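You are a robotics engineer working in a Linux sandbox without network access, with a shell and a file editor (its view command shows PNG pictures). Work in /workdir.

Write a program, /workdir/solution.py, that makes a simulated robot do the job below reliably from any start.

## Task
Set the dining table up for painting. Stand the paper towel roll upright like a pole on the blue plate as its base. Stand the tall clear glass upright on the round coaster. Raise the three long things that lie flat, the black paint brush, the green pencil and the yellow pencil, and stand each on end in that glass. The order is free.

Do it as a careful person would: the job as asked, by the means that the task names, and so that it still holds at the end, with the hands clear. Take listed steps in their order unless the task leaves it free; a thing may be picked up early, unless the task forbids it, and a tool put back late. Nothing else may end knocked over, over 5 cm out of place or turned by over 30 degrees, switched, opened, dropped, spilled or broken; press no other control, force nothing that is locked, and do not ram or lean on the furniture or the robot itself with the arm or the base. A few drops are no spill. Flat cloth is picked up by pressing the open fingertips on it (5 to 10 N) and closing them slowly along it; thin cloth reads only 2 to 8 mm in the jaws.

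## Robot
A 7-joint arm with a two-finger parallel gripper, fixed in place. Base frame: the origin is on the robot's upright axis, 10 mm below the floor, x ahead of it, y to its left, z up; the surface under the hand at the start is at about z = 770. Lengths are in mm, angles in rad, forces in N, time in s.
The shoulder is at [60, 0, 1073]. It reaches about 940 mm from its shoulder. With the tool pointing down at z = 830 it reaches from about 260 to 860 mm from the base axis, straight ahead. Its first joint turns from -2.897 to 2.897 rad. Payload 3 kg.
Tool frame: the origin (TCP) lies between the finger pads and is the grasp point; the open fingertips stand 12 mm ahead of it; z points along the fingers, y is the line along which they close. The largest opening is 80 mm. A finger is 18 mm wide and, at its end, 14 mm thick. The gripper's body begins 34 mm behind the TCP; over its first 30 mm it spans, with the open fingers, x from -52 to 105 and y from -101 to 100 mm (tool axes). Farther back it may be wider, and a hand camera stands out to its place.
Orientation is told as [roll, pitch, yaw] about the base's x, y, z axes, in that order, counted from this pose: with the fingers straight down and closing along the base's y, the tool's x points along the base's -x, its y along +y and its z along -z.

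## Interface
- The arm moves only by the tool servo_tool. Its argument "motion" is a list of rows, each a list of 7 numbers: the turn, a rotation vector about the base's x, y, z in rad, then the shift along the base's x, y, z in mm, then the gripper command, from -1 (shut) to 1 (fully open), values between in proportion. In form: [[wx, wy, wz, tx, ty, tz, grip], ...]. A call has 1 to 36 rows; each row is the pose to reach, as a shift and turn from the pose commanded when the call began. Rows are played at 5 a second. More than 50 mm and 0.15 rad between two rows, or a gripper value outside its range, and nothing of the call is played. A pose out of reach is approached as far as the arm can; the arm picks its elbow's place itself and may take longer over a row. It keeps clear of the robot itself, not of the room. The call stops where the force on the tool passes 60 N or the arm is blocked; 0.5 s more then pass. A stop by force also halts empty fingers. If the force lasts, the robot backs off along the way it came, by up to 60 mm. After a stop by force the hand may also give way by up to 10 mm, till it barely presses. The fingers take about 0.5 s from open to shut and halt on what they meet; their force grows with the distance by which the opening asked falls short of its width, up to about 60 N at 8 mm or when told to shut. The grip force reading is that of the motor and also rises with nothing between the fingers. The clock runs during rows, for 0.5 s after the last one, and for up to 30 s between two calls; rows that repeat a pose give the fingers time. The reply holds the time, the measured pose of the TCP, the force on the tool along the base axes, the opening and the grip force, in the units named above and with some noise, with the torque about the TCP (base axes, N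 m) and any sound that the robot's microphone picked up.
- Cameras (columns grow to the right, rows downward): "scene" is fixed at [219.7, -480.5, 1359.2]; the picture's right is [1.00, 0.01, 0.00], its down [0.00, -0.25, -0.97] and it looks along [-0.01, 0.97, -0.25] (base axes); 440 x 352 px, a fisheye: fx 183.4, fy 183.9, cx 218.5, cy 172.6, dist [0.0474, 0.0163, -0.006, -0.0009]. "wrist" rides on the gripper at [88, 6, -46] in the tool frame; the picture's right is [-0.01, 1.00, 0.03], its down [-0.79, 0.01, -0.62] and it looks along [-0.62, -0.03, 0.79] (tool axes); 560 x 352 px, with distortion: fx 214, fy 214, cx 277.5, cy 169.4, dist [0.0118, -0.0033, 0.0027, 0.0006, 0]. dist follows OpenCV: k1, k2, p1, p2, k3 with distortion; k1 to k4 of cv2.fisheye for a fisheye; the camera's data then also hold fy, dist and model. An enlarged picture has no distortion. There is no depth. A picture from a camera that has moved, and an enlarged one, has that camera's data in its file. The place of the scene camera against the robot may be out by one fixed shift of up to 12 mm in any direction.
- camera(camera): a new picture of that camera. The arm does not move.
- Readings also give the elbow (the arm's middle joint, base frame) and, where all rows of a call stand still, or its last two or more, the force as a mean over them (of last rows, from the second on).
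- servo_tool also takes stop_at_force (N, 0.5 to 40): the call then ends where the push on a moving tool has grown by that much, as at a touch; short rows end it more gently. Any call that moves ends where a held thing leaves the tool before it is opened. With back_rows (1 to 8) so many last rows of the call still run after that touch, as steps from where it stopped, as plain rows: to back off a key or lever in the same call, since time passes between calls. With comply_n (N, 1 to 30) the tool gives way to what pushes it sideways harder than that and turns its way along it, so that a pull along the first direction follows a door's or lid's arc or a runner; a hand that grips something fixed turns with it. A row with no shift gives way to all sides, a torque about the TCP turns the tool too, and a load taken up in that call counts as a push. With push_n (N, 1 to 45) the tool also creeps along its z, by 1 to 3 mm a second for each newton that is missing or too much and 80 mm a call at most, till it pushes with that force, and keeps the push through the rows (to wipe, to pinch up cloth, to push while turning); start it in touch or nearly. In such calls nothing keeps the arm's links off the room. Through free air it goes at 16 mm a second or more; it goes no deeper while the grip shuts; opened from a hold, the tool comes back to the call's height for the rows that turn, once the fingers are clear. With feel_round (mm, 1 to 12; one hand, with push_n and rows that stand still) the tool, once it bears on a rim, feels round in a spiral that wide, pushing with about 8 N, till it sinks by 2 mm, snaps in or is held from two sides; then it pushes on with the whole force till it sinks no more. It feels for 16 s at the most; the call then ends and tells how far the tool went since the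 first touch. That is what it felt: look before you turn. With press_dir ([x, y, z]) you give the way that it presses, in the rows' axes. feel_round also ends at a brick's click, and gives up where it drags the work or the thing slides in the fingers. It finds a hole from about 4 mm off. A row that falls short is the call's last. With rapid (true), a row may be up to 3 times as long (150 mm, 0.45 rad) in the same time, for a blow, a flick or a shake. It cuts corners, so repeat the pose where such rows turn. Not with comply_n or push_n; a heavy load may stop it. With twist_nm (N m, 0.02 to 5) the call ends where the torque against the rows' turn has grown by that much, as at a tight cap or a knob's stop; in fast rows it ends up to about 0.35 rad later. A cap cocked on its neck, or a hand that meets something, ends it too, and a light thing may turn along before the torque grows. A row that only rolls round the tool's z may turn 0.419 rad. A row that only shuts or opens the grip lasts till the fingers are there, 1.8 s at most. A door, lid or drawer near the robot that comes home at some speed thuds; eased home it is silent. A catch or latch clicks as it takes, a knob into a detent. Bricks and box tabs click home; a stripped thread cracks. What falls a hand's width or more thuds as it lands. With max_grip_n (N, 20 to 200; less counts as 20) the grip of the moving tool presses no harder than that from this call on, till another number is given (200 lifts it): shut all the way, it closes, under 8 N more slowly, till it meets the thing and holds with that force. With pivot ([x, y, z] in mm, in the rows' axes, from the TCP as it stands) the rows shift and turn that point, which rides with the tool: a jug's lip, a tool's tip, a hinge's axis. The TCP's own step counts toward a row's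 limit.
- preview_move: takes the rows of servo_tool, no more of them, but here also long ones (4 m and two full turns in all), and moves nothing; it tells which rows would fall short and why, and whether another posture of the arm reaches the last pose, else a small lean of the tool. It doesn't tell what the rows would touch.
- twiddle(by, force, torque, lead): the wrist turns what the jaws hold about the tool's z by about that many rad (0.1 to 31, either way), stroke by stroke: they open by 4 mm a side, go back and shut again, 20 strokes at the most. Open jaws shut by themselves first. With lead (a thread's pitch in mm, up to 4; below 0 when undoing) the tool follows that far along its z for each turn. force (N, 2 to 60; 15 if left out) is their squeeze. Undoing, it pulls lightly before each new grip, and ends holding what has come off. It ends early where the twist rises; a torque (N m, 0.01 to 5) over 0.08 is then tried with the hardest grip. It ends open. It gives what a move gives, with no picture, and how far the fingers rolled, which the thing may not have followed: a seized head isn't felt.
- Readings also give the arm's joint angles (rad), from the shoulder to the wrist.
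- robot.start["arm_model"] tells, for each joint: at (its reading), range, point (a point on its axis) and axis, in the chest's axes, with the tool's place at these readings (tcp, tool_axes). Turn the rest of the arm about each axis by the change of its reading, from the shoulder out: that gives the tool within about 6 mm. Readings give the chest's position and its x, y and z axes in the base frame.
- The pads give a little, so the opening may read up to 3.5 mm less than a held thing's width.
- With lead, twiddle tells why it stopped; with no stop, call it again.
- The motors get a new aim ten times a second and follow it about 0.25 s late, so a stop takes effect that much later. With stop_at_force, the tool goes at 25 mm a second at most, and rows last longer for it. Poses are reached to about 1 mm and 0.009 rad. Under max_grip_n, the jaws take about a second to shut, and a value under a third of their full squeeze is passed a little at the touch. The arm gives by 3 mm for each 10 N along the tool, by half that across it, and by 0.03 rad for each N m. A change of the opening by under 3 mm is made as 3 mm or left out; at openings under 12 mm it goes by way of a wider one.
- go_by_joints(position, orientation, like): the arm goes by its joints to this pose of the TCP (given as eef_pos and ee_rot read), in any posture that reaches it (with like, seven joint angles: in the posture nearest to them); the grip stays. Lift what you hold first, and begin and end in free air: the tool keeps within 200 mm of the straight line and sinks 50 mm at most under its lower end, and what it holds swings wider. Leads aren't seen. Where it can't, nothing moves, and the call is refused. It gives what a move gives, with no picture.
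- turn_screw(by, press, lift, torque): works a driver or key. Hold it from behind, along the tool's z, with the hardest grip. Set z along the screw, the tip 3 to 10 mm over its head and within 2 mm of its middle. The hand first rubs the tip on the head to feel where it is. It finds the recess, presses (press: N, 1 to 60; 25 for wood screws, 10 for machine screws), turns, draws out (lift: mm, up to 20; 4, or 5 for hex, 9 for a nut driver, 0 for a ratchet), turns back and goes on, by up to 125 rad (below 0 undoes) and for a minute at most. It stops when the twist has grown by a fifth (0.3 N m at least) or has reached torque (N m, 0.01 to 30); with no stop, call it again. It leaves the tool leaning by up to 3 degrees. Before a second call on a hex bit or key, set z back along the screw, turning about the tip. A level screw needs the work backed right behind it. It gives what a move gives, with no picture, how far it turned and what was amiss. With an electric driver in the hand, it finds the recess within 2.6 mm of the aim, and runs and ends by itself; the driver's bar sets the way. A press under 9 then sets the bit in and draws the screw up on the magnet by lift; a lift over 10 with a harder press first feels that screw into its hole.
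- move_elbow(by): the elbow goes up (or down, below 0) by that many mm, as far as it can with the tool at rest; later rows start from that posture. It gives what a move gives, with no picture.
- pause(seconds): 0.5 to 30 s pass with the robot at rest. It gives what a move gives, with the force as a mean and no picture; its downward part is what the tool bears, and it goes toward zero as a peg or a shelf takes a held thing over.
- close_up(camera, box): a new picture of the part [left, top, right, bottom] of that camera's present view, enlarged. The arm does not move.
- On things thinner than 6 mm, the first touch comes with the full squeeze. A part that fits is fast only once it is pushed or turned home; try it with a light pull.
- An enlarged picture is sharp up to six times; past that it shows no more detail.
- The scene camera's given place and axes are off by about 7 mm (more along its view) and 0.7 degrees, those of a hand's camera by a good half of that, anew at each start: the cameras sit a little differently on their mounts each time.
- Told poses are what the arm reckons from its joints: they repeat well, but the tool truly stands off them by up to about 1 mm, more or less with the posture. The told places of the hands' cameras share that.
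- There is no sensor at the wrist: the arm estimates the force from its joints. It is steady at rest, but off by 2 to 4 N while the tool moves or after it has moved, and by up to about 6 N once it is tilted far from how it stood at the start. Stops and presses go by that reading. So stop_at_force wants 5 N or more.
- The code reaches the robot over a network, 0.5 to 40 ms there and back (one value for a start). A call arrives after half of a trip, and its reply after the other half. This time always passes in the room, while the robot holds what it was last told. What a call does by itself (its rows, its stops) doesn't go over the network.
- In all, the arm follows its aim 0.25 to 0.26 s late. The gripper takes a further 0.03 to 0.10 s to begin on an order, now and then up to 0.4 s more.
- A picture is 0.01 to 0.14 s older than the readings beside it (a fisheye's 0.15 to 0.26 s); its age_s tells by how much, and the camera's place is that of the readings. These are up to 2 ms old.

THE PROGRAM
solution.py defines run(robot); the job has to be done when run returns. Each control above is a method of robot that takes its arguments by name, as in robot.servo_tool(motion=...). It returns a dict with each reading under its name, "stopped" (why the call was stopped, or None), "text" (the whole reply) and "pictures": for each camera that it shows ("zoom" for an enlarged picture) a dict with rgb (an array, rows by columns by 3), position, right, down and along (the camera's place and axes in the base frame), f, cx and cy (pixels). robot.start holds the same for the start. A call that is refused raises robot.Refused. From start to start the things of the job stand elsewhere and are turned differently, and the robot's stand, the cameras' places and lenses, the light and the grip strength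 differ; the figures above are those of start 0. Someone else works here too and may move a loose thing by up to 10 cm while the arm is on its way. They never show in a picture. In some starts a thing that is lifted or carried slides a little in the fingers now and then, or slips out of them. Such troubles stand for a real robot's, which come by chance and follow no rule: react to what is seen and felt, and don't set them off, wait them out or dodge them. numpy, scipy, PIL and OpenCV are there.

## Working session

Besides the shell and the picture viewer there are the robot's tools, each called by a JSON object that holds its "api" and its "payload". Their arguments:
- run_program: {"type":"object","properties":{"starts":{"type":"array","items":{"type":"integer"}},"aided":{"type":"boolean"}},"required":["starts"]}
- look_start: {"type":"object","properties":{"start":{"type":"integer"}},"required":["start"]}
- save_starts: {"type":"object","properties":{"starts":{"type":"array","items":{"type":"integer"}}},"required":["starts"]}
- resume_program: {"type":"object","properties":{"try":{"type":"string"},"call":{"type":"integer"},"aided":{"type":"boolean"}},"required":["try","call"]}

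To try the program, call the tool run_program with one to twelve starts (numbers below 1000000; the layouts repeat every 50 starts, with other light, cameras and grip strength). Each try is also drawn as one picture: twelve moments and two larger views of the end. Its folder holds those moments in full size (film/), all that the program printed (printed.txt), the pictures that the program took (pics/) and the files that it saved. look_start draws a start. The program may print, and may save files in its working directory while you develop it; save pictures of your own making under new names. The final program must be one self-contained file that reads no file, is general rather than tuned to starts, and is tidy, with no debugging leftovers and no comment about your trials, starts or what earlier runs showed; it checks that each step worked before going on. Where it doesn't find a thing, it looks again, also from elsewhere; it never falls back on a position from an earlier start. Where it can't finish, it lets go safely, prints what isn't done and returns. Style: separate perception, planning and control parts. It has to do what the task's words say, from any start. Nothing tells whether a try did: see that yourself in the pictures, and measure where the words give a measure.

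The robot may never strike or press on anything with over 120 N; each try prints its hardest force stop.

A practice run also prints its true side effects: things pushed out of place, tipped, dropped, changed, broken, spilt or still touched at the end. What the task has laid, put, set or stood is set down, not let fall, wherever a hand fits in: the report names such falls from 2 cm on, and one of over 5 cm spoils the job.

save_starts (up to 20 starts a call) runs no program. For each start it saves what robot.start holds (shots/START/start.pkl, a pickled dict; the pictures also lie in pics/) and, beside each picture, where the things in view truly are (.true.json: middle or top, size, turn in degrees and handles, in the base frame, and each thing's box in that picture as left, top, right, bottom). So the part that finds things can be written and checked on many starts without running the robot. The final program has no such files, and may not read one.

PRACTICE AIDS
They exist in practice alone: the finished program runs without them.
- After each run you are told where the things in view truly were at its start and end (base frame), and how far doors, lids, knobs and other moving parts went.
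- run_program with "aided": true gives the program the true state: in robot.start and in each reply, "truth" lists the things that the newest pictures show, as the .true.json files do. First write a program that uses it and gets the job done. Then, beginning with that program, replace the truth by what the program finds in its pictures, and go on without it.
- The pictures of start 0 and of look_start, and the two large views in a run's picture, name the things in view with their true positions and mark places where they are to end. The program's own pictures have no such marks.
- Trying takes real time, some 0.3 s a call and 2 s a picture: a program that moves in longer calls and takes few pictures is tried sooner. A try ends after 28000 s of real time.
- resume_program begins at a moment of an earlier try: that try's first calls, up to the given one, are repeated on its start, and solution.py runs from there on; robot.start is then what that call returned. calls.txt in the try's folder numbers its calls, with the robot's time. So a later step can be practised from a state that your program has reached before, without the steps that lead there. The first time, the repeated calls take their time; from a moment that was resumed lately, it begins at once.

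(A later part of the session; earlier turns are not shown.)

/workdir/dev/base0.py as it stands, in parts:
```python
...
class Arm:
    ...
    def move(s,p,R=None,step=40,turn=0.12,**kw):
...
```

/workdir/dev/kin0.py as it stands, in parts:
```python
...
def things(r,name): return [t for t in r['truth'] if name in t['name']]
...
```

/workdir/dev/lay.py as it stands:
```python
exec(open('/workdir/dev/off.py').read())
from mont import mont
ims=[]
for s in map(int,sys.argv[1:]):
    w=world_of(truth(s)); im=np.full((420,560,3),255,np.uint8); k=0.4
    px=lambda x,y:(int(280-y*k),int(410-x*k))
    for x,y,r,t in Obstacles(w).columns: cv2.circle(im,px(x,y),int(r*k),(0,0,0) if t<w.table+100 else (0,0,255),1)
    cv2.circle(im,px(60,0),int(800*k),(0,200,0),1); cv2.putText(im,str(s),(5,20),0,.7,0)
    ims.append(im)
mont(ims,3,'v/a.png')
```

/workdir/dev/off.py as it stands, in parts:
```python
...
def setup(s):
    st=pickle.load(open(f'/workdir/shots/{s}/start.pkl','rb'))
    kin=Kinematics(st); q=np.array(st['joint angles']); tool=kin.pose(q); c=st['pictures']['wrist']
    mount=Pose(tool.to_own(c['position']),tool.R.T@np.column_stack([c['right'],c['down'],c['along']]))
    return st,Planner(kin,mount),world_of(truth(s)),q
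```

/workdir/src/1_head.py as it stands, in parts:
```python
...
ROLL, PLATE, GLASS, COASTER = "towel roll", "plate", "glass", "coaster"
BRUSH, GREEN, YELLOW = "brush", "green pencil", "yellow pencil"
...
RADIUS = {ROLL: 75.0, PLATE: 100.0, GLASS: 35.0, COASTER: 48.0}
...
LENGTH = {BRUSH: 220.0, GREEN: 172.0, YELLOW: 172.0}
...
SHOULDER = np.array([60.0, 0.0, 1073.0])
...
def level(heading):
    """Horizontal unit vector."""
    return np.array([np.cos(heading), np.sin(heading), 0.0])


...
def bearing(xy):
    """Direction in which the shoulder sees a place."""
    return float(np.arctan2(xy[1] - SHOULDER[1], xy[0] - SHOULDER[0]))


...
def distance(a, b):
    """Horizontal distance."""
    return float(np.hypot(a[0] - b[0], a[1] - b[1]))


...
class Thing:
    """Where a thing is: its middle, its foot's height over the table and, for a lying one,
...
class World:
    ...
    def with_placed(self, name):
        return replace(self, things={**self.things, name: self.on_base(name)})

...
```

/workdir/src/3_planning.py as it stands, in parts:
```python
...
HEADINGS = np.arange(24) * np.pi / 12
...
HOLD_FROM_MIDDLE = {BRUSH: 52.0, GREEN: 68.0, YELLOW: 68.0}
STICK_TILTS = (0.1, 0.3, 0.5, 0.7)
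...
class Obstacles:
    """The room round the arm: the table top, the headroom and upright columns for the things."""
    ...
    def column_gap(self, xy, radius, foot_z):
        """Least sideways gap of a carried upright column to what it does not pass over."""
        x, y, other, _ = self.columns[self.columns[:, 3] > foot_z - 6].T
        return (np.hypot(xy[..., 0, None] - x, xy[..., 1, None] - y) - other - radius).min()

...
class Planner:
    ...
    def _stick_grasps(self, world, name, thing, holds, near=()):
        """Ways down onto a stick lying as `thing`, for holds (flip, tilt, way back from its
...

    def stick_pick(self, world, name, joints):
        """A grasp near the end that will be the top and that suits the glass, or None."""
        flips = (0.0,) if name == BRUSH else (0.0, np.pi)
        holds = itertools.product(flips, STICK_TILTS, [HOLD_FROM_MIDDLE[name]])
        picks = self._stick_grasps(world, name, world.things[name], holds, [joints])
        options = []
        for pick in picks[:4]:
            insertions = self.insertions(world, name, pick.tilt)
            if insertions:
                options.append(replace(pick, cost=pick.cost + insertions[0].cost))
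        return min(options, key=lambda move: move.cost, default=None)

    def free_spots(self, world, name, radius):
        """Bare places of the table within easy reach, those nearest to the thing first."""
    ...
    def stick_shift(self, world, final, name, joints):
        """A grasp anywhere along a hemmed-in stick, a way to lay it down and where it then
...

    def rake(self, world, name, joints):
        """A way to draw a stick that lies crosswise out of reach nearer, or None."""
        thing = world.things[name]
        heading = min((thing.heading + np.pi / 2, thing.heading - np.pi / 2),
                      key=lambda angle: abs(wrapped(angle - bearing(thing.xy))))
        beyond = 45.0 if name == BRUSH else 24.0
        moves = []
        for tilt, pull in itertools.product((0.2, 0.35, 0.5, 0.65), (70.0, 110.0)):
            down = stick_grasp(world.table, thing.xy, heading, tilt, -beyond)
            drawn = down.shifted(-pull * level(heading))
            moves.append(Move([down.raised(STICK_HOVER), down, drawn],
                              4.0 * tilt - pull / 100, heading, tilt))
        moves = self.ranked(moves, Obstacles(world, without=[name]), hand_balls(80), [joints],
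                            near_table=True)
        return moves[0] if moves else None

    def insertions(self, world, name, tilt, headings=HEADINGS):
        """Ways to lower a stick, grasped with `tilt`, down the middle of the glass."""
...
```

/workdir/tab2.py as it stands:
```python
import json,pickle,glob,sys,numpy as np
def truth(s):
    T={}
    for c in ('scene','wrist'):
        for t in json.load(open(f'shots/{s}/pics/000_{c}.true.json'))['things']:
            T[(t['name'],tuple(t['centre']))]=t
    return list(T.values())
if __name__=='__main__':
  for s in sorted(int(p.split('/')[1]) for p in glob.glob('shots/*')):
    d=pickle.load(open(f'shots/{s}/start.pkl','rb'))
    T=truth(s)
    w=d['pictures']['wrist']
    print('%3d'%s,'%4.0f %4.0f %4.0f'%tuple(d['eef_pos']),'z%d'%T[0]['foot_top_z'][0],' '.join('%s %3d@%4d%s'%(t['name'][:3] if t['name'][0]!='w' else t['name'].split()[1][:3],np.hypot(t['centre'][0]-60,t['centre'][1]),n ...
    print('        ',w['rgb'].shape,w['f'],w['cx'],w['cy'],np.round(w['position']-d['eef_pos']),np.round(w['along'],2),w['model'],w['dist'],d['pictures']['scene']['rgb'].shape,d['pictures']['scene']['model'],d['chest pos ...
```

```bash
cd /workdir && cat dev/rec.py dev/off.py dev/lg.py dev/mock.py dev/t_mock.py dev/inhand.py mont.py; du -sh runs shots; df -h . | tail -1
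```

```text
# ---- development recorder ----
import pickle as _pickle, sys as _sys, time as _time
class _Rec:
    def __init__(s,robot):
        s._r=robot; s.start=robot.start; s.Refused=robot.Refused; s.log=[]; s._add('start',{},robot.start)
    def _add(s,name,kw,r):
        f=_sys._getframe(2); st=[]
        while f:
            if f.f_code.co_filename.endswith('solution.py'): st.append((f.f_code.co_name,f.f_locals.get('name') if isinstance(f.f_locals.get('name'),str) else None))
            f=f.f_back
        r={k:v for k,v in r.items() if k!='text'}
        r['pictures']={c:{a:b for a,b in p.items() if a!='rgb'} for c,p in r.get('pictures',{}).items()}
        s.log.append(dict(call=name,kw=kw,r=r,stack=st[::-1]))
    def __getattr__(s,name):
        def f(**kw):
            try: r=getattr(s._r,name)(**kw)
            except s.Refused as e:
                print('REFUSED',name,e); raise
            s._add(name,kw,r); return r
        return f
_run=run
def run(robot):
    rec=_Rec(robot); t=_time.time()
    try: _run(rec)
    finally:
        _pickle.dump(rec.log,open('log.pkl','wb')); print('real %.0f s, cpu %.0f s'%(_time.time()-t,_time.process_time()))
import sys,time,pickle; sys.path.insert(0,'/workdir')
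from tab2 import truth
import glob
for f in sorted(glob.glob('/workdir/src/*.py')): exec(compile(open(f).read(),f,'exec'))
NAMES={'paper towel roll':ROLL,'waffle plate':PLATE,'water glass':GLASS,'coaster':COASTER,'paint brush':BRUSH}
def world_of(T):
    w=World(min(t['foot_top_z'][0] for t in T)); pen=[GREEN,YELLOW]
    for t in T:
        n=NAMES.get(t['name']) or pen.pop(0)
        w.things[n]=Thing(np.array(t['centre'][:2]),np.radians(t['yaw'])+(np.pi if n==BRUSH else 0))
    return w
def setup(s):
    st=pickle.load(open(f'/workdir/shots/{s}/start.pkl','rb'))
    kin=Kinematics(st); q=np.array(st['joint angles']); tool=kin.pose(q); c=st['pictures']['wrist']
    mount=Pose(tool.to_own(c['position']),tool.R.T@np.column_stack([c['right'],c['down'],c['along']]))
    return st,Planner(kin,mount),world_of(truth(s)),q
exec(open('/workdir/dev/off.py').read())
import os
def load(d):
    L=pickle.load(open(d+'/log.pkl','rb')); fs=sorted(glob.glob(d+'/pics/*.png'))
    k=0
    for i,e in enumerate(L):
        e['i']=i
        for c in sorted(e['r']['pictures']):
            if k<len(fs):
                assert c in fs[k],(c,fs[k]); e['r']['pictures'][c]['file']=fs[k]
            k+=1
    return L
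def where(e): return '/'.join(a+(':'+b[:3] if b else '') for a,b in e['stack'] if a not in('run','_play','__init__'))
class Mock:
    class Refused(Exception): pass
    def __init__(s,n,T=None):
        s.start=pickle.load(open(f'/workdir/shots/{n}/start.pkl','rb')); s.T=T or truth(n); s.start['truth']=s.T
        s.k=Kinematics(s.start); s.q=np.array(s.start['joint angles']); s.P=s.k.pose(s.q); s.w=80; s.held=None; s.n=0
        c=s.c=s.start['pictures']['wrist']; s.m=Pose(s.P.to_own(c['position']),s.P.R.T@np.column_stack([c['right'],c['down'],c['along']]))
        s.z=min(t['foot_top_z'][0] for t in s.T)
    def rd(s,stopped=None):
        if s.held:
            t,rel,d=s.held; t['centre']=list(s.P.to_base(rel)); d=s.P.R@d; t['yaw']=np.degrees(np.arctan2(d[1],d[0])); t['tilt']=round(np.degrees(np.arcsin(min(1,abs(d[2])))))
        return {'eef_pos':list(s.P.p),'ee_rot':list(Rotation.from_matrix(s.P.R@TOOL_AT_ZERO).as_euler('xyz')),'joint angles':list(s.q),'gripper_width':s.w,'stopped':stopped,'truth':s.T,'contact_force':[0,0,0],'finger_force':0,'pictures':{},'clock':0}
    def go_by_joints(s,position,orientation,like):
        s.n+=1; s.q=np.array(like); s.P=s.k.pose(s.q); return s.rd()
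    def low(s):
        if not s.held: return s.P.p[2]-12*abs(s.P.R[2,2])-9*abs(s.P.R[2,0])-s.z
        s.rd(); t=s.held[0]; z=t['centre'][2]-s.z
        on=lambda n:any(n in u['name'] and distance(u['centre'],t['centre'])<60 for u in s.T)
        if 'roll' in t['name']: return z-139.5-14*on('plate')
        if 'glass' in t['name']: return z-70-7*on('coaster')
        return z-(t['size'][0]/2+16 if t['tilt']>45 else t['size'][2]/2)
    def servo_tool(s,motion,**kw):
        s.n+=1; P0=s.P; M=np.array(motion); D=np.diff(np.vstack([np.zeros(7),M]),axis=0)
        assert len(M)<=36 and np.linalg.norm(D[:,:3],axis=1).max()<=.15 and np.linalg.norm(D[:,3:6],axis=1).max()<=50
        for r in M:
            P=Pose(P0.p+r[3:6],turn(r[:3])@P0.R); q,ok=s.k.inverse(P.p,P.R,s.q,8)
            if not ok[0]: print('MOCK short',np.round(s.q,2)); return s.rd('short')
            dz=P.p[2]-s.P.p[2]; s.q=q[0]; s.P=P
            if 'stop_at_force' in kw and dz<-.1 and s.low()<0: s.P=s.P.raised(-s.low()); return s.rd('force')
        w=(M[-1,6]+1)*40
        if w>0: s.rd(); s.held=None; s.w=w
        elif not s.held:
            def dist(t):
                c=np.array(t['centre']); d=level(np.radians(t['yaw']))
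                if t['name'] in('pencil','paint brush'): return np.linalg.norm(c+np.clip((s.P.p-c)@d,-100,100)*d-s.P.p)
                return np.linalg.norm(c+UP*t['size'][2]/2-s.P.p)
            t=min((t for t in s.T if t['name'] not in('coaster','waffle plate')),key=dist)
            s.held=(t,s.P.to_own(t['centre']),s.P.R.T@level(np.radians(t['yaw']))); s.w={'pencil':6.2,'paint brush':50.3,'water glass':70,'paper towel roll':56}[t['name']]
        return s.rd()
    def camera(s,camera,box=None):
        R=s.P.R@s.m.R; c={**s.c,'position':s.P.to_base(s.m.p),'right':R[:,0],'down':R[:,1],'along':R[:,2]}
        return {'pictures':{camera if box is None else 'zoom':c},'truth':s.T,'stopped':None}
    close_up=camera
exec(open('/workdir/dev/off.py').read()); exec(open('/workdir/dev/mock.py').read())
import os; os.chdir('/tmp'); exec(compile(open('/workdir/dev/aided.py').read(),'/workdir/dev/aided.py','exec')); os.chdir('/workdir')
for n in map(int,sys.argv[1:]):
    m=Mock(n)
    try: run(m)
    except Exception as e: print(n,'CRASH',repr(e))
    print(n,m.n,end='; ',flush=True)
exec(open('/workdir/dev/lg.py').read())
for d in sys.argv[1:]:
    L=load(d); print(d); last={}; ref=None
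    for e in L:
        r=e['r']
        if 'eef_pos' in r: P=tool_pose(r); w=r['gripper_width']; ff=r['finger_force']
        if r['stopped'] and 'as much as' not in r['stopped']: print('  ',e['i'],where(e),r['stopped'][:60],'z',round(P.p[2]),'w',w,{k:v for k,v in r.items() if 'ound' in k or 'hear' in k})
        if ff<5: ref=None
        for t in r.get('truth',[]):
            c=np.array(t['centre']); rel=P.to_own(c); n=t['name']
            held=ff>5 and n=={0:'pencil',1:'paint brush',2:'paper towel roll',3:'water glass'}[int(np.searchsorted([20,52.5,63],w))] and np.linalg.norm(rel)<170 and (ref is None and np.linalg.norm(rel)<(170 if 'roll' in n else 90) or ref is not None and np.linalg.norm(rel-ref)<60)
            if held:
                if ref is not None and np.linalg.norm(rel-ref)>2.5: print('  ',e['i'],where(e),'SLID',n,np.round(ref),'->',np.round(rel),'w',w); ref=rel
                if ref is None: ref=rel
            elif n!='pencil' and n in last and np.linalg.norm(c-last[n])>8: print('  ',e['i'],where(e),'MOVED',n,c-last[n],'tilt',t['tilt'],'hand at',round(np.linalg.norm(rel)),'t',r.get('clock'))
            last[n]=c
import sys,cv2,numpy as np
def mont(ims,cols,out,scale=1):
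    h=max(i.shape[0] for i in ims);w=max(i.shape[1] for i in ims)
    rows=(len(ims)+cols-1)//cols
    M=np.zeros((rows*h,cols*w,3),np.uint8)
    for k,i in enumerate(ims):
        if i.ndim==2:i=cv2.cvtColor(i,cv2.COLOR_GRAY2BGR)
        M[k//cols*h:k//cols*h+i.shape[0],k%cols*w:k%cols*w+i.shape[1]]=i
    if scale!=1:M=cv2.resize(M,None,fx=scale,fy=scale,interpolation=cv2.INTER_AREA if scale<1 else cv2.INTER_CUBIC)
    cv2.imwrite(out,M)
if __name__=='__main__':
    mont([cv2.imread(p) for p in sys.argv[4:]],int(sys.argv[2]),sys.argv[1],float(sys.argv[3]))
285M	runs
95M	shots
/dev/vda        252G  1.7G   80G   3% /
```

```bash
cd /workdir && ls runs/011_start36 runs/011_start36/pics | head -40; ls runs/011_start36/pics | wc -l; cat shots/10/pics/*wrist.true.json | head -60; ls shots/10 shots/10/pics
```

```text
runs/011_start36:
calls.txt
dbg.txt
film
film.png
log.pkl
pics
printed.txt
solution.py

runs/011_start36/pics:
000_scene.json
000_scene.png
000_wrist.json
000_wrist.png
002_zoom.json
002_zoom.png
003_zoom.json
003_zoom.png
004_zoom.json
004_zoom.png
005_zoom.json
005_zoom.png
007_zoom.json
007_zoom.png
008_zoom.json
008_zoom.png
009_zoom.json
009_zoom.png
010_zoom.json
010_zoom.png
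013_zoom.json
013_zoom.png
014_zoom.json
014_zoom.png
015_zoom.json
015_zoom.png
016_zoom.json
016_zoom.png
018_zoom.json
222
{"time_s": 0.0, "things": [{"name": "paper towel roll", "centre": [863.0, -55.0, 907.0], "size": [162.0, 162.0, 279.0], "yaw": -80.0, "tilt": 0, "foot_top_z": [768.0, 1047.0], "box": [35, 191, 160, 350]}, {"name": "waffle plate", "centre": [621.0, -251.0, 781.0], "size": [200.0, 200.0, 25.0], "yaw": -86.0, "tilt": 0, "foot_top_z": [768.0, 793.0], "box": [-17, 88, 30, 168]}, {"name": "water glass", "centre": [851.0, 242.0, 838.0], "size": [72.0, 68.0, 140.0], "yaw": 60.0, "tilt": 0, "foot_top_z": [768.0, 908.0], "box": [225, 210, 261, 280]}, {"name": "coaster", "centre": [548.0, -45.0, 771.0], "size": [96.0, 96.0, 7.0], "yaw": -155.0, "tilt": 0, "foot_top_z": [768.0, 775.0], "box": [44, 57, 111, 116]}, {"name": "paint brush", "centre": [356.0, -118.0, 776.0], "size": [220.0, 51.0, 17.0], "yaw": 91.0, "tilt": 0, "foot_top_z": [768.0, 785.0], "handles": [[357.0, -183.0, 776.0]]}, {"name": "pencil", "centre": [644.0, 460.0, 772.0], "size": [172.0, 8.0, 8.0], "yaw": 122.0, "tilt": 0, "foot_top_z": [768.0, 776.0], "box": [320, 143, 406, 175]}, {"name": "pencil", "centre": [405.0, 277.0, 772.0], "size": [172.0, 8.0, 8.0], "yaw": 119.0, "tilt": 0, "foot_top_z": [768.0, 776.0], "box": [228, -14, 338, 40]}]}shots/10:
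pics
start.pkl

shots/10/pics:
000_scene.json
000_scene.png
000_scene.true.json
000_wrist.json
000_wrist.png
000_wrist.true.json
```

```bash
cd /workdir && export OMP_NUM_THREADS=1 OPENBLAS_NUM_THREADS=1 && cat > /tmp/t10.py <<'E'
exec(open('/workdir/dev/off.py').read())
st,plan,w,q=setup(10)
print({n:(np.round(t.xy),round(np.degrees(t.heading))) for n,t in w.things.items()})
for pad in (90,200):
    w.outline=cv2.convexHull(np.array([t.xy+pad*level(a)[:2] for t in w.things.values() for a in HEADINGS],np.float32))
    final=w.with_placed(ROLL).with_placed(GLASS)
    print(plan.stick_pick(final,BRUSH,q), plan.stick_pick(w,BRUSH,q))
    backs=(-80.,-50.,50.,80.)
    g=plan._stick_grasps(w,BRUSH,w.things[BRUSH],itertools.product((0.,np.pi),STICK_TILTS,backs),[q])
    print([(round(m.cost,2),round(m.heading,2),m.tilt,m.back) for m in g])
    print(len(plan.free_spots(w,BRUSH,120)))
    s=plan.stick_shift(w,final,BRUSH,q); print(s and s[2])
E
python3 /tmp/t10.py; python3 dev/lay.py 10 26 29 22; python3 mont.py v/b.png 4 0.6 $(ls runs/012_start0/pics/*zoom.png | head -24)
```

```text
{'towel roll': (array([863., -55.]), -80), 'plate': (array([ 621., -251.]), -86), 'glass': (array([851., 242.]), 60), 'coaster': (array([548., -45.]), -155), 'brush': (array([ 356., -118.]), 271), 'green pencil': (array([644., 460.]), 122), 'yellow pencil': (array([405., 277.]), 119)}
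None None
[(1.19, np.float64(7.87), 0.7, 80.0), (1.25, np.float64(7.87), 0.5, 80.0), (1.31, np.float64(7.87), 0.7, 50.0), (1.53, np.float64(7.87), 0.5, 50.0), (1.88, np.float64(7.87), 0.3, 80.0), (2.71, np.float64(4.73), 0.3, -80.0), (3.11, np.float64(4.73), 0.3, -50.0), (3.31, np.float64(4.73), 0.7, -80.0), (3.45, np.float64(4.73), 0.1, -80.0), (3.49, np.float64(4.73), 0.1, -50.0), (3.93, np.float64(4.73), 0.5, -80.0)]
4
None
None None
[(1.19, np.float64(7.87), 0.7, 80.0), (1.25, np.float64(7.87), 0.5, 80.0), (1.31, np.float64(7.87), 0.7, 50.0), (1.53, np.float64(7.87), 0.5, 50.0), (1.88, np.float64(7.87), 0.3, 80.0), (2.71, np.float64(4.73), 0.3, -80.0), (3.11, np.float64(4.73), 0.3, -50.0), (3.31, np.float64(4.73), 0.7, -80.0), (3.45, np.float64(4.73), 0.1, -80.0), (3.49, np.float64(4.73), 0.1, -50.0), (3.93, np.float64(4.73), 0.5, -80.0)]
4
None
```

View /workdir/v/b.png

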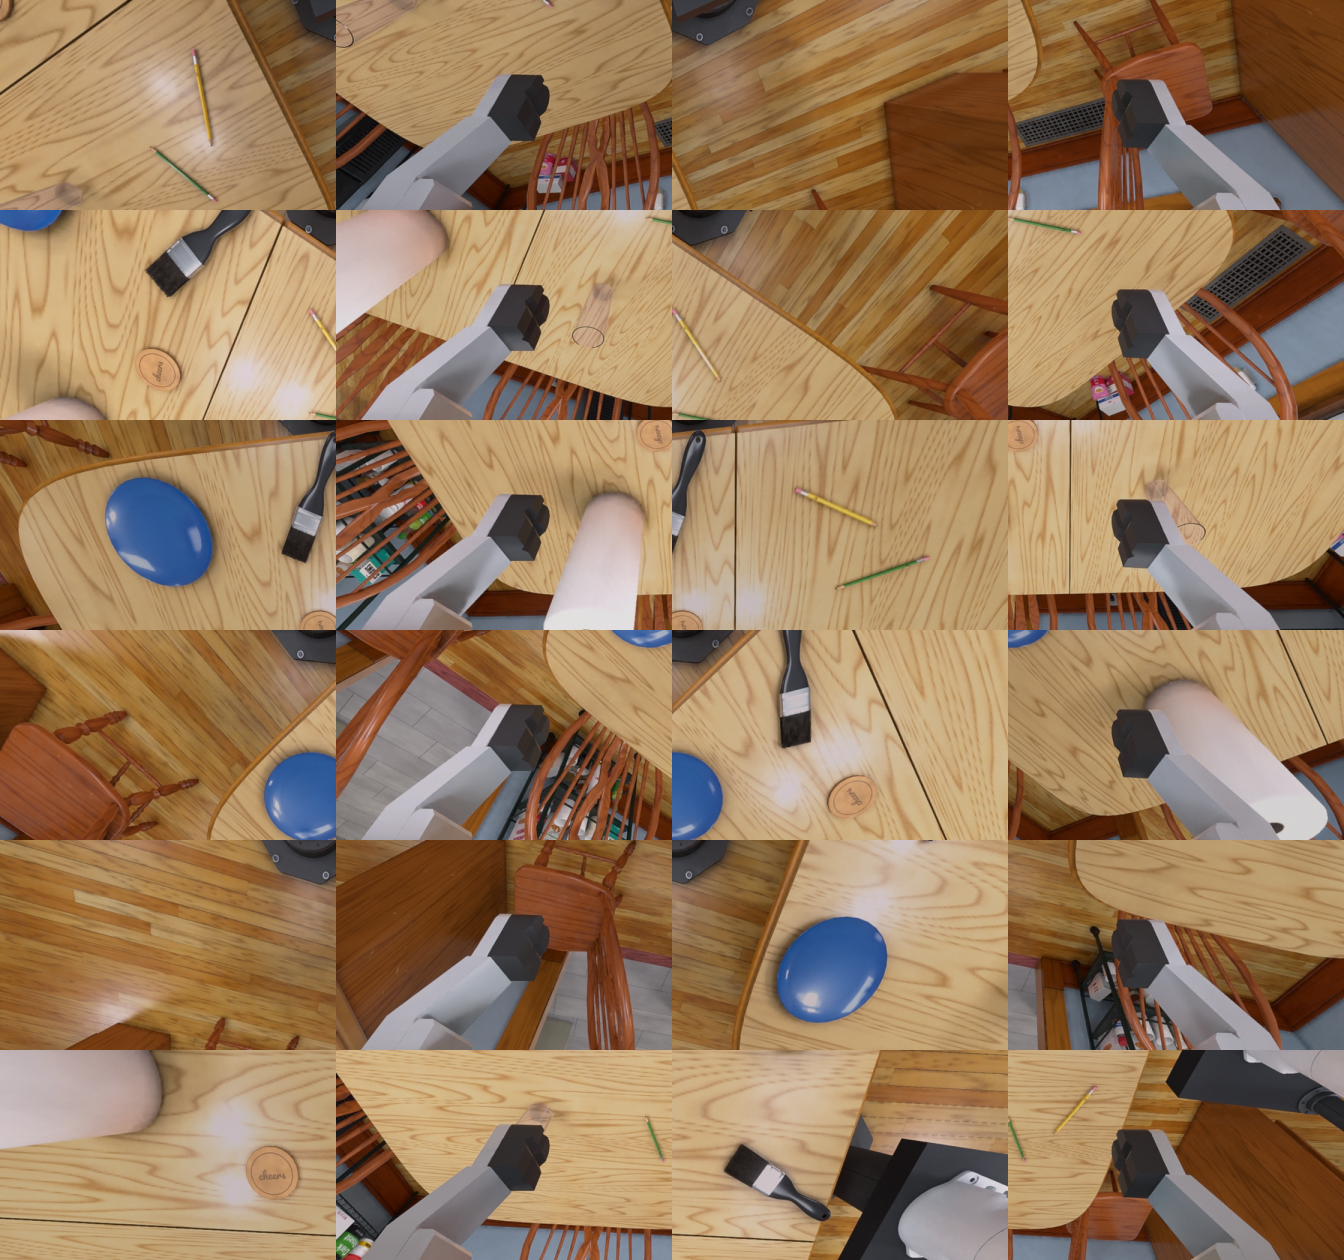

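View /workdir/v/a.png

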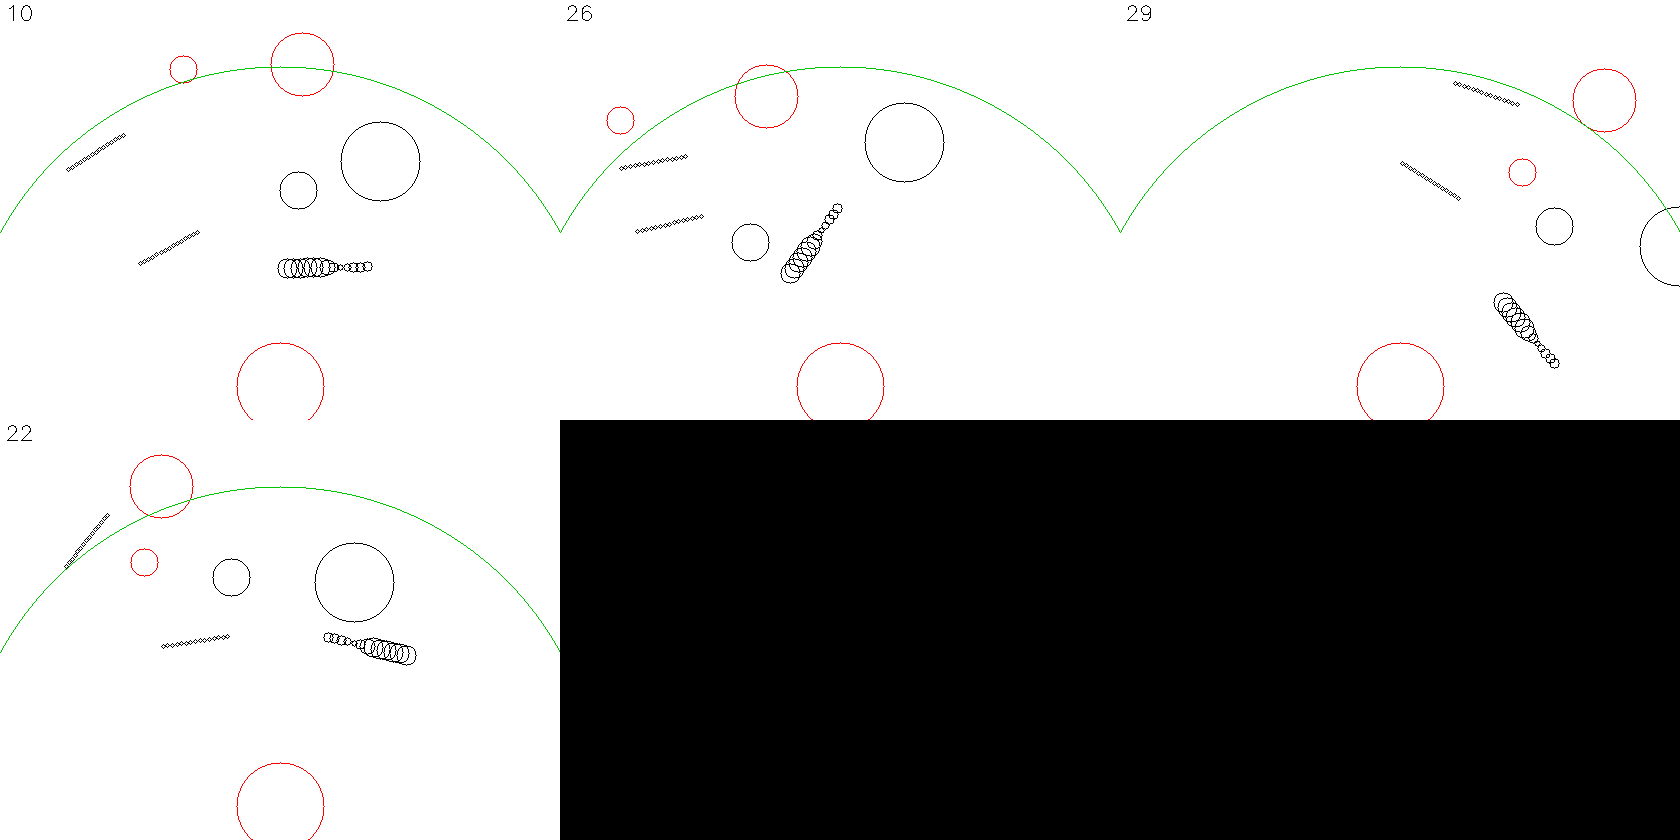

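```bash
cd /workdir && export OMP_NUM_THREADS=1 OPENBLAS_NUM_THREADS=1 && python3 - <<'E'
s=open('src/3_planning.py').read()
a=s.index('    def stick_pick(self'); b=s.index('    def rake(self')
new='''    def _insertion_costs(self, world, name):
        """For each tilt of the grasp, what it costs to bring the stick into the glass."""
        return {tilt: min((move.cost for move in self.insertions(world, name, tilt)),
                          default=np.inf) for tilt in STICK_TILTS}

    def stick_pick(self, world, name, joints, then=None):
        """A grasp near the end that will be the top and that suits the glass, or None."""
        then = then or self._insertion_costs(world, name)
        flips = (0.0,) if name == BRUSH else (0.0, np.pi)
        holds = itertools.product(flips, [tilt for tilt in then if np.isfinite(then[tilt])],
                                  [HOLD_FROM_MIDDLE[name]])
        picks = [replace(pick, cost=pick.cost + then[pick.tilt])
                 for pick in self._stick_grasps(world, name, world.things[name], holds, [joints])]
        return min(picks, key=lambda move: move.cost, default=None)

    def free_spots(self, world, name):
        """The thing on bare places of the table within easy reach, the nearest first.
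        A stick lies there pointing away from the robot."""
        obstacles, old = Obstacles(world, without=[name]), world.things[name].xy
        along = np.linspace(-0.45, 0.45, 7) * LENGTH.get(name, 0.0)
        room = RADIUS.get(name, 35.0) + 20.0
        spots = []
        for out, angle in itertools.product(range(420, 730, 60),
                                            bearing(old) + np.linspace(-1.3, 1.3, 27)):
            covered = SHOULDER[:2] + np.outer(out + along, level(angle)[:2])
            if (min(map(world.inside_table, covered)) > room
                    and obstacles.column_gap(covered, room, world.table) > 0):
                spots.append(Thing(covered.mean(0), angle))
        return sorted(spots, key=lambda spot: distance(spot.xy, old))

    def stick_shift(self, world, final, name, joints):
        """A grasp anywhere along a hemmed-in stick, a way to lay it down and where it then
        lies, such that it can be picked up in the world `final`; or None."""
        backs = (-80.0, -50.0, 50.0, 80.0) if name == BRUSH else (-60.0, -30.0, 0.0, 30.0, 60.0)
        thing = world.things[name]
        grasps = self._stick_grasps(world, name, thing,
                                    itertools.product((0.0, np.pi), STICK_TILTS, backs), [joints])
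        if not grasps:
            return None
        grasp = min(grasps, key=lambda move: move.cost + abs(move.back) / 100)
        hold = (grasp.heading - thing.heading, grasp.tilt, grasp.back)
        then = self._insertion_costs(final, name)
        for laid in self.free_spots(world, name)[:40]:
            pick = self.stick_pick(replace(final, things={**final.things, name: laid}),
                                   name, joints, then)
            downs = pick and self._stick_grasps(world, name, laid, [hold], [grasp.joints])
            if downs and pick.cost < min(then.values()) + 2.5 and downs[0].cost < 3:
                return grasp, downs[0], laid
        return None

'''
open('src/3_planning.py','w').write(s[:a]+new+s[b:])
E
sed -i 's/free_spots(w,BRUSH,120)/free_spots(w,BRUSH)/' /tmp/t10.py; time python3 /tmp/t10.py | cut -c1-200; time python3 dev/t_mock.py 10 26 29; cat src/1_head.py src/3_planning.py src/4_control.py dev/aided.py dev/rec.py > solution.py
```

```text
{'towel roll': (array([863., -55.]), -80), 'plate': (array([ 621., -251.]), -86), 'glass': (array([851., 242.]), 60), 'coaster': (array([548., -45.]), -155), 'brush': (array([ 356., -118.]), 271), 'gr
None None
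[(1.19, np.float64(7.87), 0.7, 80.0), (1.25, np.float64(7.87), 0.5, 80.0), (1.31, np.float64(7.87), 0.7, 50.0), (1.53, np.float64(7.87), 0.5, 50.0), (1.88, np.float64(7.87), 0.3, 80.0), (2.71, np.floa
15
Thing(xy=array([528.3616306 , 105.05895005]), heading=np.float64(0.22065912352540062), foot=0.0)
None None
[(1.19, np.float64(7.87), 0.7, 80.0), (1.25, np.float64(7.87), 0.5, 80.0), (1.31, np.float64(7.87), 0.7, 50.0), (1.53, np.float64(7.87), 0.5, 50.0), (1.88, np.float64(7.87), 0.3, 80.0), (2.71, np.floa
16
Thing(xy=array([528.3616306 , 105.05895005]), heading=np.float64(0.22065912352540062), foot=0.0)
10 117; 26 119; 29 121; 
real	0m2.559s
user	0m2.379s
sys	0m0.125s

real	0m23.472s
user	0m23.132s
sys	0m0.223s
```

{"api": "run_program", "payload": {"starts": [0,1,2,3,5,6,8,9,10,26], "aided": true}}

```text
start 0: the program ran to its end; ended at 245 s after 235 calls; force stops 0; side effects: none; picture: runs/013_start0/film.png
truly, at the start (base frame, mm): paper towel roll middle [930.0, -127.0, 909.0], turned -68.0 degrees; waffle plate middle [463.0, -316.0, 782.0], turned 75.0 degrees; water glass middle [827.0, 341.0, 840.0], turned -133.0 degrees; coaster middle [672.0, -11.0, 773.0], turned -169.0 degrees; paint brush middle [405.0, -22.0, 778.0], turned -22.0 degrees; pencil middle [536.0, 393.0, 774.0], turned -68.0 degrees; pencil middle [413.0, 271.0, 774.0], turned 69.0 degrees
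truly, at the end (base frame, mm): paper towel roll middle [461.0, -316.0, 924.0], turned -150.0 degrees; waffle plate middle [461.0, -316.0, 782.0], turned 75.0 degrees; water glass middle [673.0, -11.0, 847.0], turned 152.0 degrees; coaster middle [672.0, -11.0, 773.0], turned -169.0 degrees; paint brush middle [675.0, -5.0, 896.0], turned 89.0 degrees; pencil middle [676.0, 13.0, 871.0], turned -111.0 degrees; pencil middle [673.0, -36.0, 872.0], turned -84.0 degrees
towel roll TROUBLE carry stopped stopped in row 4: the held thing left the tool; the commanded pose is now the measured one
green pencil TROUBLE lift stopped stopped in row 4: the held thing left the tool; the commanded pose is now the measured one
real 342 s, cpu 10 s

start 1: the program ran to its end; ended at 225 s after 208 calls; force stops 0; side effects: none; picture: runs/013_start1/film.png
truly, at the start (base frame, mm): paper towel roll middle [793.0, -125.0, 893.0], turned -97.0 degrees; waffle plate middle [777.0, -346.0, 766.0], turned -79.0 degrees; water glass middle [783.0, 8.0, 824.0], turned -53.0 degrees; coaster middle [596.0, -65.0, 757.0], turned -162.0 degrees; paint brush middle [418.0, -259.0, 762.0], turned 116.0 degrees; pencil middle [757.0, 209.0, 757.0], turned -151.0 degrees; pencil middle [491.0, 182.0, 757.0], turned 3.0 degrees
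truly, at the end (base frame, mm): paper towel roll middle [776.0, -345.0, 906.0], turned -109.0 degrees; waffle plate middle [776.0, -346.0, 766.0], turned -79.0 degrees; water glass middle [596.0, -66.0, 831.0], turned -53.0 degrees; coaster middle [596.0, -65.0, 757.0], turned -162.0 degrees; paint brush middle [596.0, -65.0, 880.0], turned 89.0 degrees; pencil middle [596.0, -41.0, 855.0], turned 98.0 degrees; pencil middle [597.0, -91.0, 855.0], turned -87.0 degrees
brush TROUBLE moved at hover
real 308 s, cpu 9 s

start 2: the program ran to its end; ended at 212 s after 196 calls; force stops 0; side effects: none; picture: runs/013_start2/film.png
truly, at the start (base frame, mm): paper towel roll middle [874.0, 152.0, 891.0], turned 79.0 degrees; waffle plate middle [819.0, -274.0, 765.0], turned -171.0 degrees; water glass middle [845.0, 381.0, 822.0], turned -126.0 degrees; coaster middle [625.0, -4.0, 755.0], turned 170.0 degrees; paint brush middle [483.0, -255.0, 760.0], turned -49.0 degrees; pencil middle [745.0, 368.0, 756.0], turned 108.0 degrees; pencil middle [494.0, 161.0, 756.0], turned -134.0 degrees
truly, at the end (base frame, mm): paper towel roll middle [819.0, -276.0, 905.0], turned 78.0 degrees; waffle plate middle [819.0, -276.0, 765.0], turned -170.0 degrees; water glass middle [626.0, -3.0, 829.0], turned 129.0 degrees; coaster middle [625.0, -4.0, 755.0], turned 170.0 degrees; paint brush middle [626.0, -13.0, 877.0], turned -90.0 degrees; pencil middle [626.0, 22.0, 854.0], turned -81.0 degrees
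real 297 s, cpu 8 s

start 3: the program ran to its end; ended at 223 s after 212 calls; force stops 0; side effects: none; picture: runs/013_start3/film.png
truly, at the start (base frame, mm): paper towel roll middle [842.0, 121.0, 901.0], turned -160.0 degrees; waffle plate middle [821.0, -248.0, 774.0], turned -179.0 degrees; water glass middle [686.0, 322.0, 832.0], turned 14.0 degrees; coaster middle [591.0, -99.0, 765.0], turned -6.0 degrees; paint brush middle [500.0, 74.0, 770.0], turned -108.0 degrees; pencil middle [557.0, 500.0, 765.0], turned -43.0 degrees; pencil middle [459.0, 254.0, 765.0], turned 21.0 degrees
truly, at the end (base frame, mm): paper towel roll middle [822.0, -249.0, 915.0], turned -160.0 degrees; waffle plate middle [822.0, -250.0, 774.0], turned -179.0 degrees; water glass middle [591.0, -99.0, 839.0], turned 15.0 degrees; coaster middle [591.0, -99.0, 765.0], turned -6.0 degrees; paint brush middle [590.0, -97.0, 888.0], turned 91.0 degrees; pencil middle [595.0, -116.0, 861.0], turned 150.0 degrees; pencil middle [573.0, -88.0, 861.0], turned 81.0 degrees
yellow pencil TROUBLE lift stopped None
real 320 s, cpu 9 s

start 5: the program ran to its end; ended at 210 s after 198 calls; force stops 0; side effects: none; picture: runs/013_start5/film.png
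truly, at the start (base frame, mm): paper towel roll middle [943.0, 48.0, 901.0], turned -96.0 degrees; waffle plate middle [655.0, -207.0, 774.0], turned 60.0 degrees; water glass middle [801.0, 247.0, 831.0], turned 139.0 degrees; coaster middle [613.0, 292.0, 765.0], turned 6.0 degrees; paint brush middle [478.0, 23.0, 770.0], turned -17.0 degrees; pencil middle [764.0, 464.0, 765.0], turned 98.0 degrees; pencil middle [491.0, 314.0, 765.0], turned -49.0 degrees
truly, at the end (base frame, mm): paper towel roll middle [655.0, -220.0, 914.0], turned -131.0 degrees; waffle plate middle [657.0, -224.0, 774.0], turned 61.0 degrees; water glass middle [614.0, 292.0, 838.0], turned 138.0 degrees; coaster middle [613.0, 292.0, 765.0], turned 6.0 degrees; paint brush middle [612.0, 294.0, 887.0], turned 120.0 degrees; pencil middle [603.0, 314.0, 863.0], turned -73.0 degrees; pencil middle [624.0, 275.0, 862.0], turned 124.0 degrees
real 297 s, cpu 8 s

start 6: the program ran to its end; ended at 237 s after 248 calls; force stops 0; side effects: none; picture: runs/013_start6/film.png
truly, at the start (base frame, mm): paper towel roll middle [466.0, -777.0, 899.0], turned -102.0 degrees; waffle plate middle [220.0, -669.0, 772.0], turned -53.0 degrees; water glass middle [592.0, -357.0, 830.0], turned 99.0 degrees; coaster middle [588.0, -521.0, 763.0], turned -58.0 degrees; paint brush middle [190.0, -400.0, 768.0], turned 21.0 degrees; pencil middle [724.0, -208.0, 763.0], turned -107.0 degrees; pencil middle [565.0, -135.0, 763.0], turned -172.0 degrees
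truly, at the end (base frame, mm): paper towel roll middle [220.0, -669.0, 913.0], turned -103.0 degrees; waffle plate middle [219.0, -669.0, 772.0], turned -53.0 degrees; water glass middle [588.0, -522.0, 837.0], turned 99.0 degrees; coaster middle [588.0, -521.0, 763.0], turned -58.0 degrees; paint brush middle [588.0, -522.0, 886.0], turned -1.0 degrees; pencil middle [612.0, -525.0, 861.0], turned 157.0 degrees; pencil middle [563.0, -519.0, 861.0], turned -20.0 degrees
yellow pencil TROUBLE swing stopped the held thing left the tool; the commanded pose is now the measured one
yellow pencil TROUBLE lift stopped stopped in row 4: the held thing left the tool; the commanded pose is now the measured one
brush TROUBLE lift stopped stopped in row 4: the held thing left the tool; the commanded pose is now the measured one
real 331 s, cpu 9 s

start 8: the program ran to its end; ended at 207 s after 198 calls; force stops 0; side effects: none; picture: runs/013_start8/film.png
truly, at the start (base frame, mm): paper towel roll middle [852.0, -25.0, 891.0], turned -161.0 degrees; waffle plate middle [867.0, -238.0, 764.0], turned 26.0 degrees; water glass middle [806.0, 464.0, 821.0], turned -53.0 degrees; coaster middle [562.0, -86.0, 755.0], turned -28.0 degrees; paint brush middle [419.0, 41.0, 760.0], turned -14.0 degrees; pencil middle [483.0, 369.0, 755.0], turned 167.0 degrees; pencil middle [468.0, 196.0, 755.0], turned 4.0 degrees
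truly, at the end (base frame, mm): paper towel roll middle [869.0, -239.0, 903.0], turned -155.0 degrees; waffle plate middle [869.0, -240.0, 764.0], turned 26.0 degrees; water glass middle [561.0, -87.0, 828.0], turned -157.0 degrees; coaster middle [562.0, -86.0, 755.0], turned -28.0 degrees; paint brush middle [561.0, -85.0, 877.0], turned 105.0 degrees; pencil middle [562.0, -102.0, 848.0], turned 36.0 degrees; pencil middle [542.0, -80.0, 852.0], turned -160.0 degrees
real 296 s, cpu 9 s

start 9: the program ran to its end; ended at 193 s after 194 calls; force stops 0; side effects: none; picture: runs/013_start9/film.png
truly, at the start (base frame, mm): paper towel roll middle [843.0, -16.0, 904.0], turned -44.0 degrees; waffle plate middle [580.0, -320.0, 777.0], turned -80.0 degrees; water glass middle [674.0, 296.0, 835.0], turned -114.0 degrees; coaster middle [725.0, 149.0, 768.0], turned 90.0 degrees; paint brush middle [564.0, -100.0, 773.0], turned 174.0 degrees; pencil middle [552.0, 417.0, 768.0], turned 63.0 degrees; pencil middle [480.0, 113.0, 768.0], turned -104.0 degrees
truly, at the end (base frame, mm): paper towel roll middle [581.0, -322.0, 917.0], turned -73.0 degrees; waffle plate middle [581.0, -325.0, 777.0], turned -77.0 degrees; water glass middle [726.0, 149.0, 841.0], turned -114.0 degrees; coaster middle [725.0, 149.0, 768.0], turned 90.0 degrees; paint brush middle [726.0, 150.0, 890.0], turned 89.0 degrees; pencil middle [726.0, 173.0, 866.0], turned 92.0 degrees; pencil middle [729.0, 125.0, 866.0], turned 119.0 degrees
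real 267 s, cpu 8 s

start 10: the program crashed; ended at 44 s after 57 calls; force stops 0; side effects: none; picture: runs/013_start10/film.png
truly, at the start (base frame, mm): paper towel roll middle [863.0, -55.0, 907.0], turned -80.0 degrees; waffle plate middle [621.0, -251.0, 781.0], turned -86.0 degrees; water glass middle [851.0, 242.0, 838.0], turned 60.0 degrees; coaster middle [548.0, -45.0, 771.0], turned -155.0 degrees; paint brush middle [356.0, -118.0, 776.0], turned 91.0 degrees; pencil middle [644.0, 460.0, 772.0], turned 122.0 degrees; pencil middle [405.0, 277.0, 772.0], turned 119.0 degrees
truly, at the end (base frame, mm): paper towel roll middle [863.0, -55.0, 907.0], turned -80.0 degrees; waffle plate middle [621.0, -251.0, 781.0], turned -86.0 degrees; water glass middle [851.0, 242.0, 838.0], turned 60.0 degrees; coaster middle [548.0, -45.0, 771.0], turned -155.0 degrees; paint brush middle [354.0, -129.0, 776.0], turned 91.0 degrees; pencil middle [644.0, 460.0, 772.0], turned 122.0 degrees; pencil middle [405.0, 277.0, 772.0], turned 119.0 degrees
real 67 s, cpu 2 s
Traceback (most recent call last):
  File "solution.py", line 925, in run
    try: _run(rec)
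         ~~~~^^^^^
  File "solution.py", line 894, in run
    if not j.plan.stick_pick(final,n,j.arm.joints) and distance(j.world.things[n].xy,SHOULDER)<750: j.free(n,final)
                                                                                                    ~~~~~~^^^^^^^^^
  File "solution.py", line 861, in free
    dbg('shift',name); s.grab(name,sh[0]); s.travel([sh[1]]); arm.follow(sh[1].poses[-1].raised(20)); arm.touch_down(sh[1].poses[-1],8); arm.open_to(OPENING[name]); s.load=NO_LOAD
                                           ~~~~~~~~^^^^^^^^^
  File "solution.py", line 806, in travel
    if not s.arm.swing_to(q): raise Trouble('swing stopped %s'%s.arm.reading['stopped'])
                              ^^^^^^^^^^^^^^^^^^^^^^^^^^^^^^^^^^^^^^^^^^^^^^^^^^^^^^^^^^
<run_path>.Trouble: swing stopped the held thing left the tool; the commanded pose is now the measured one

start 26: the program ran to its end; ended at 250 s after 223 calls; force stops 0; side effects: coaster was pushed out of place; picture: runs/013_start26/film.png
truly, at the start (base frame, mm): paper towel roll middle [785.0, 184.0, 908.0], turned -66.0 degrees; waffle plate middle [668.0, -161.0, 781.0], turned 6.0 degrees; water glass middle [724.0, 550.0, 839.0], turned 8.0 degrees; coaster middle [418.0, 223.0, 772.0], turned 55.0 degrees; paint brush middle [422.0, 65.0, 777.0], turned 144.0 degrees; pencil middle [619.0, 466.0, 772.0], turned -80.0 degrees; pencil middle [465.0, 426.0, 772.0], turned 104.0 degrees
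truly, at the end (base frame, mm): paper towel roll middle [668.0, -161.0, 922.0], turned -68.0 degrees; waffle plate middle [668.0, -161.0, 781.0], turned 6.0 degrees; water glass middle [352.0, 164.0, 839.0], turned -113.0 degrees; coaster middle [143.0, 152.0, 49.0], turned 72.0 degrees; paint brush middle [354.0, 163.0, 888.0], turned -6.0 degrees; pencil middle [362.0, 169.0, 858.0], turned -102.0 degrees; pencil middle [376.0, 163.0, 863.0], turned -9.0 degrees
REFUSED go_by_joints it found no way there; nothing moved
REFUSED go_by_joints it found no way there; nothing moved
real 483 s, cpu 9 s
```

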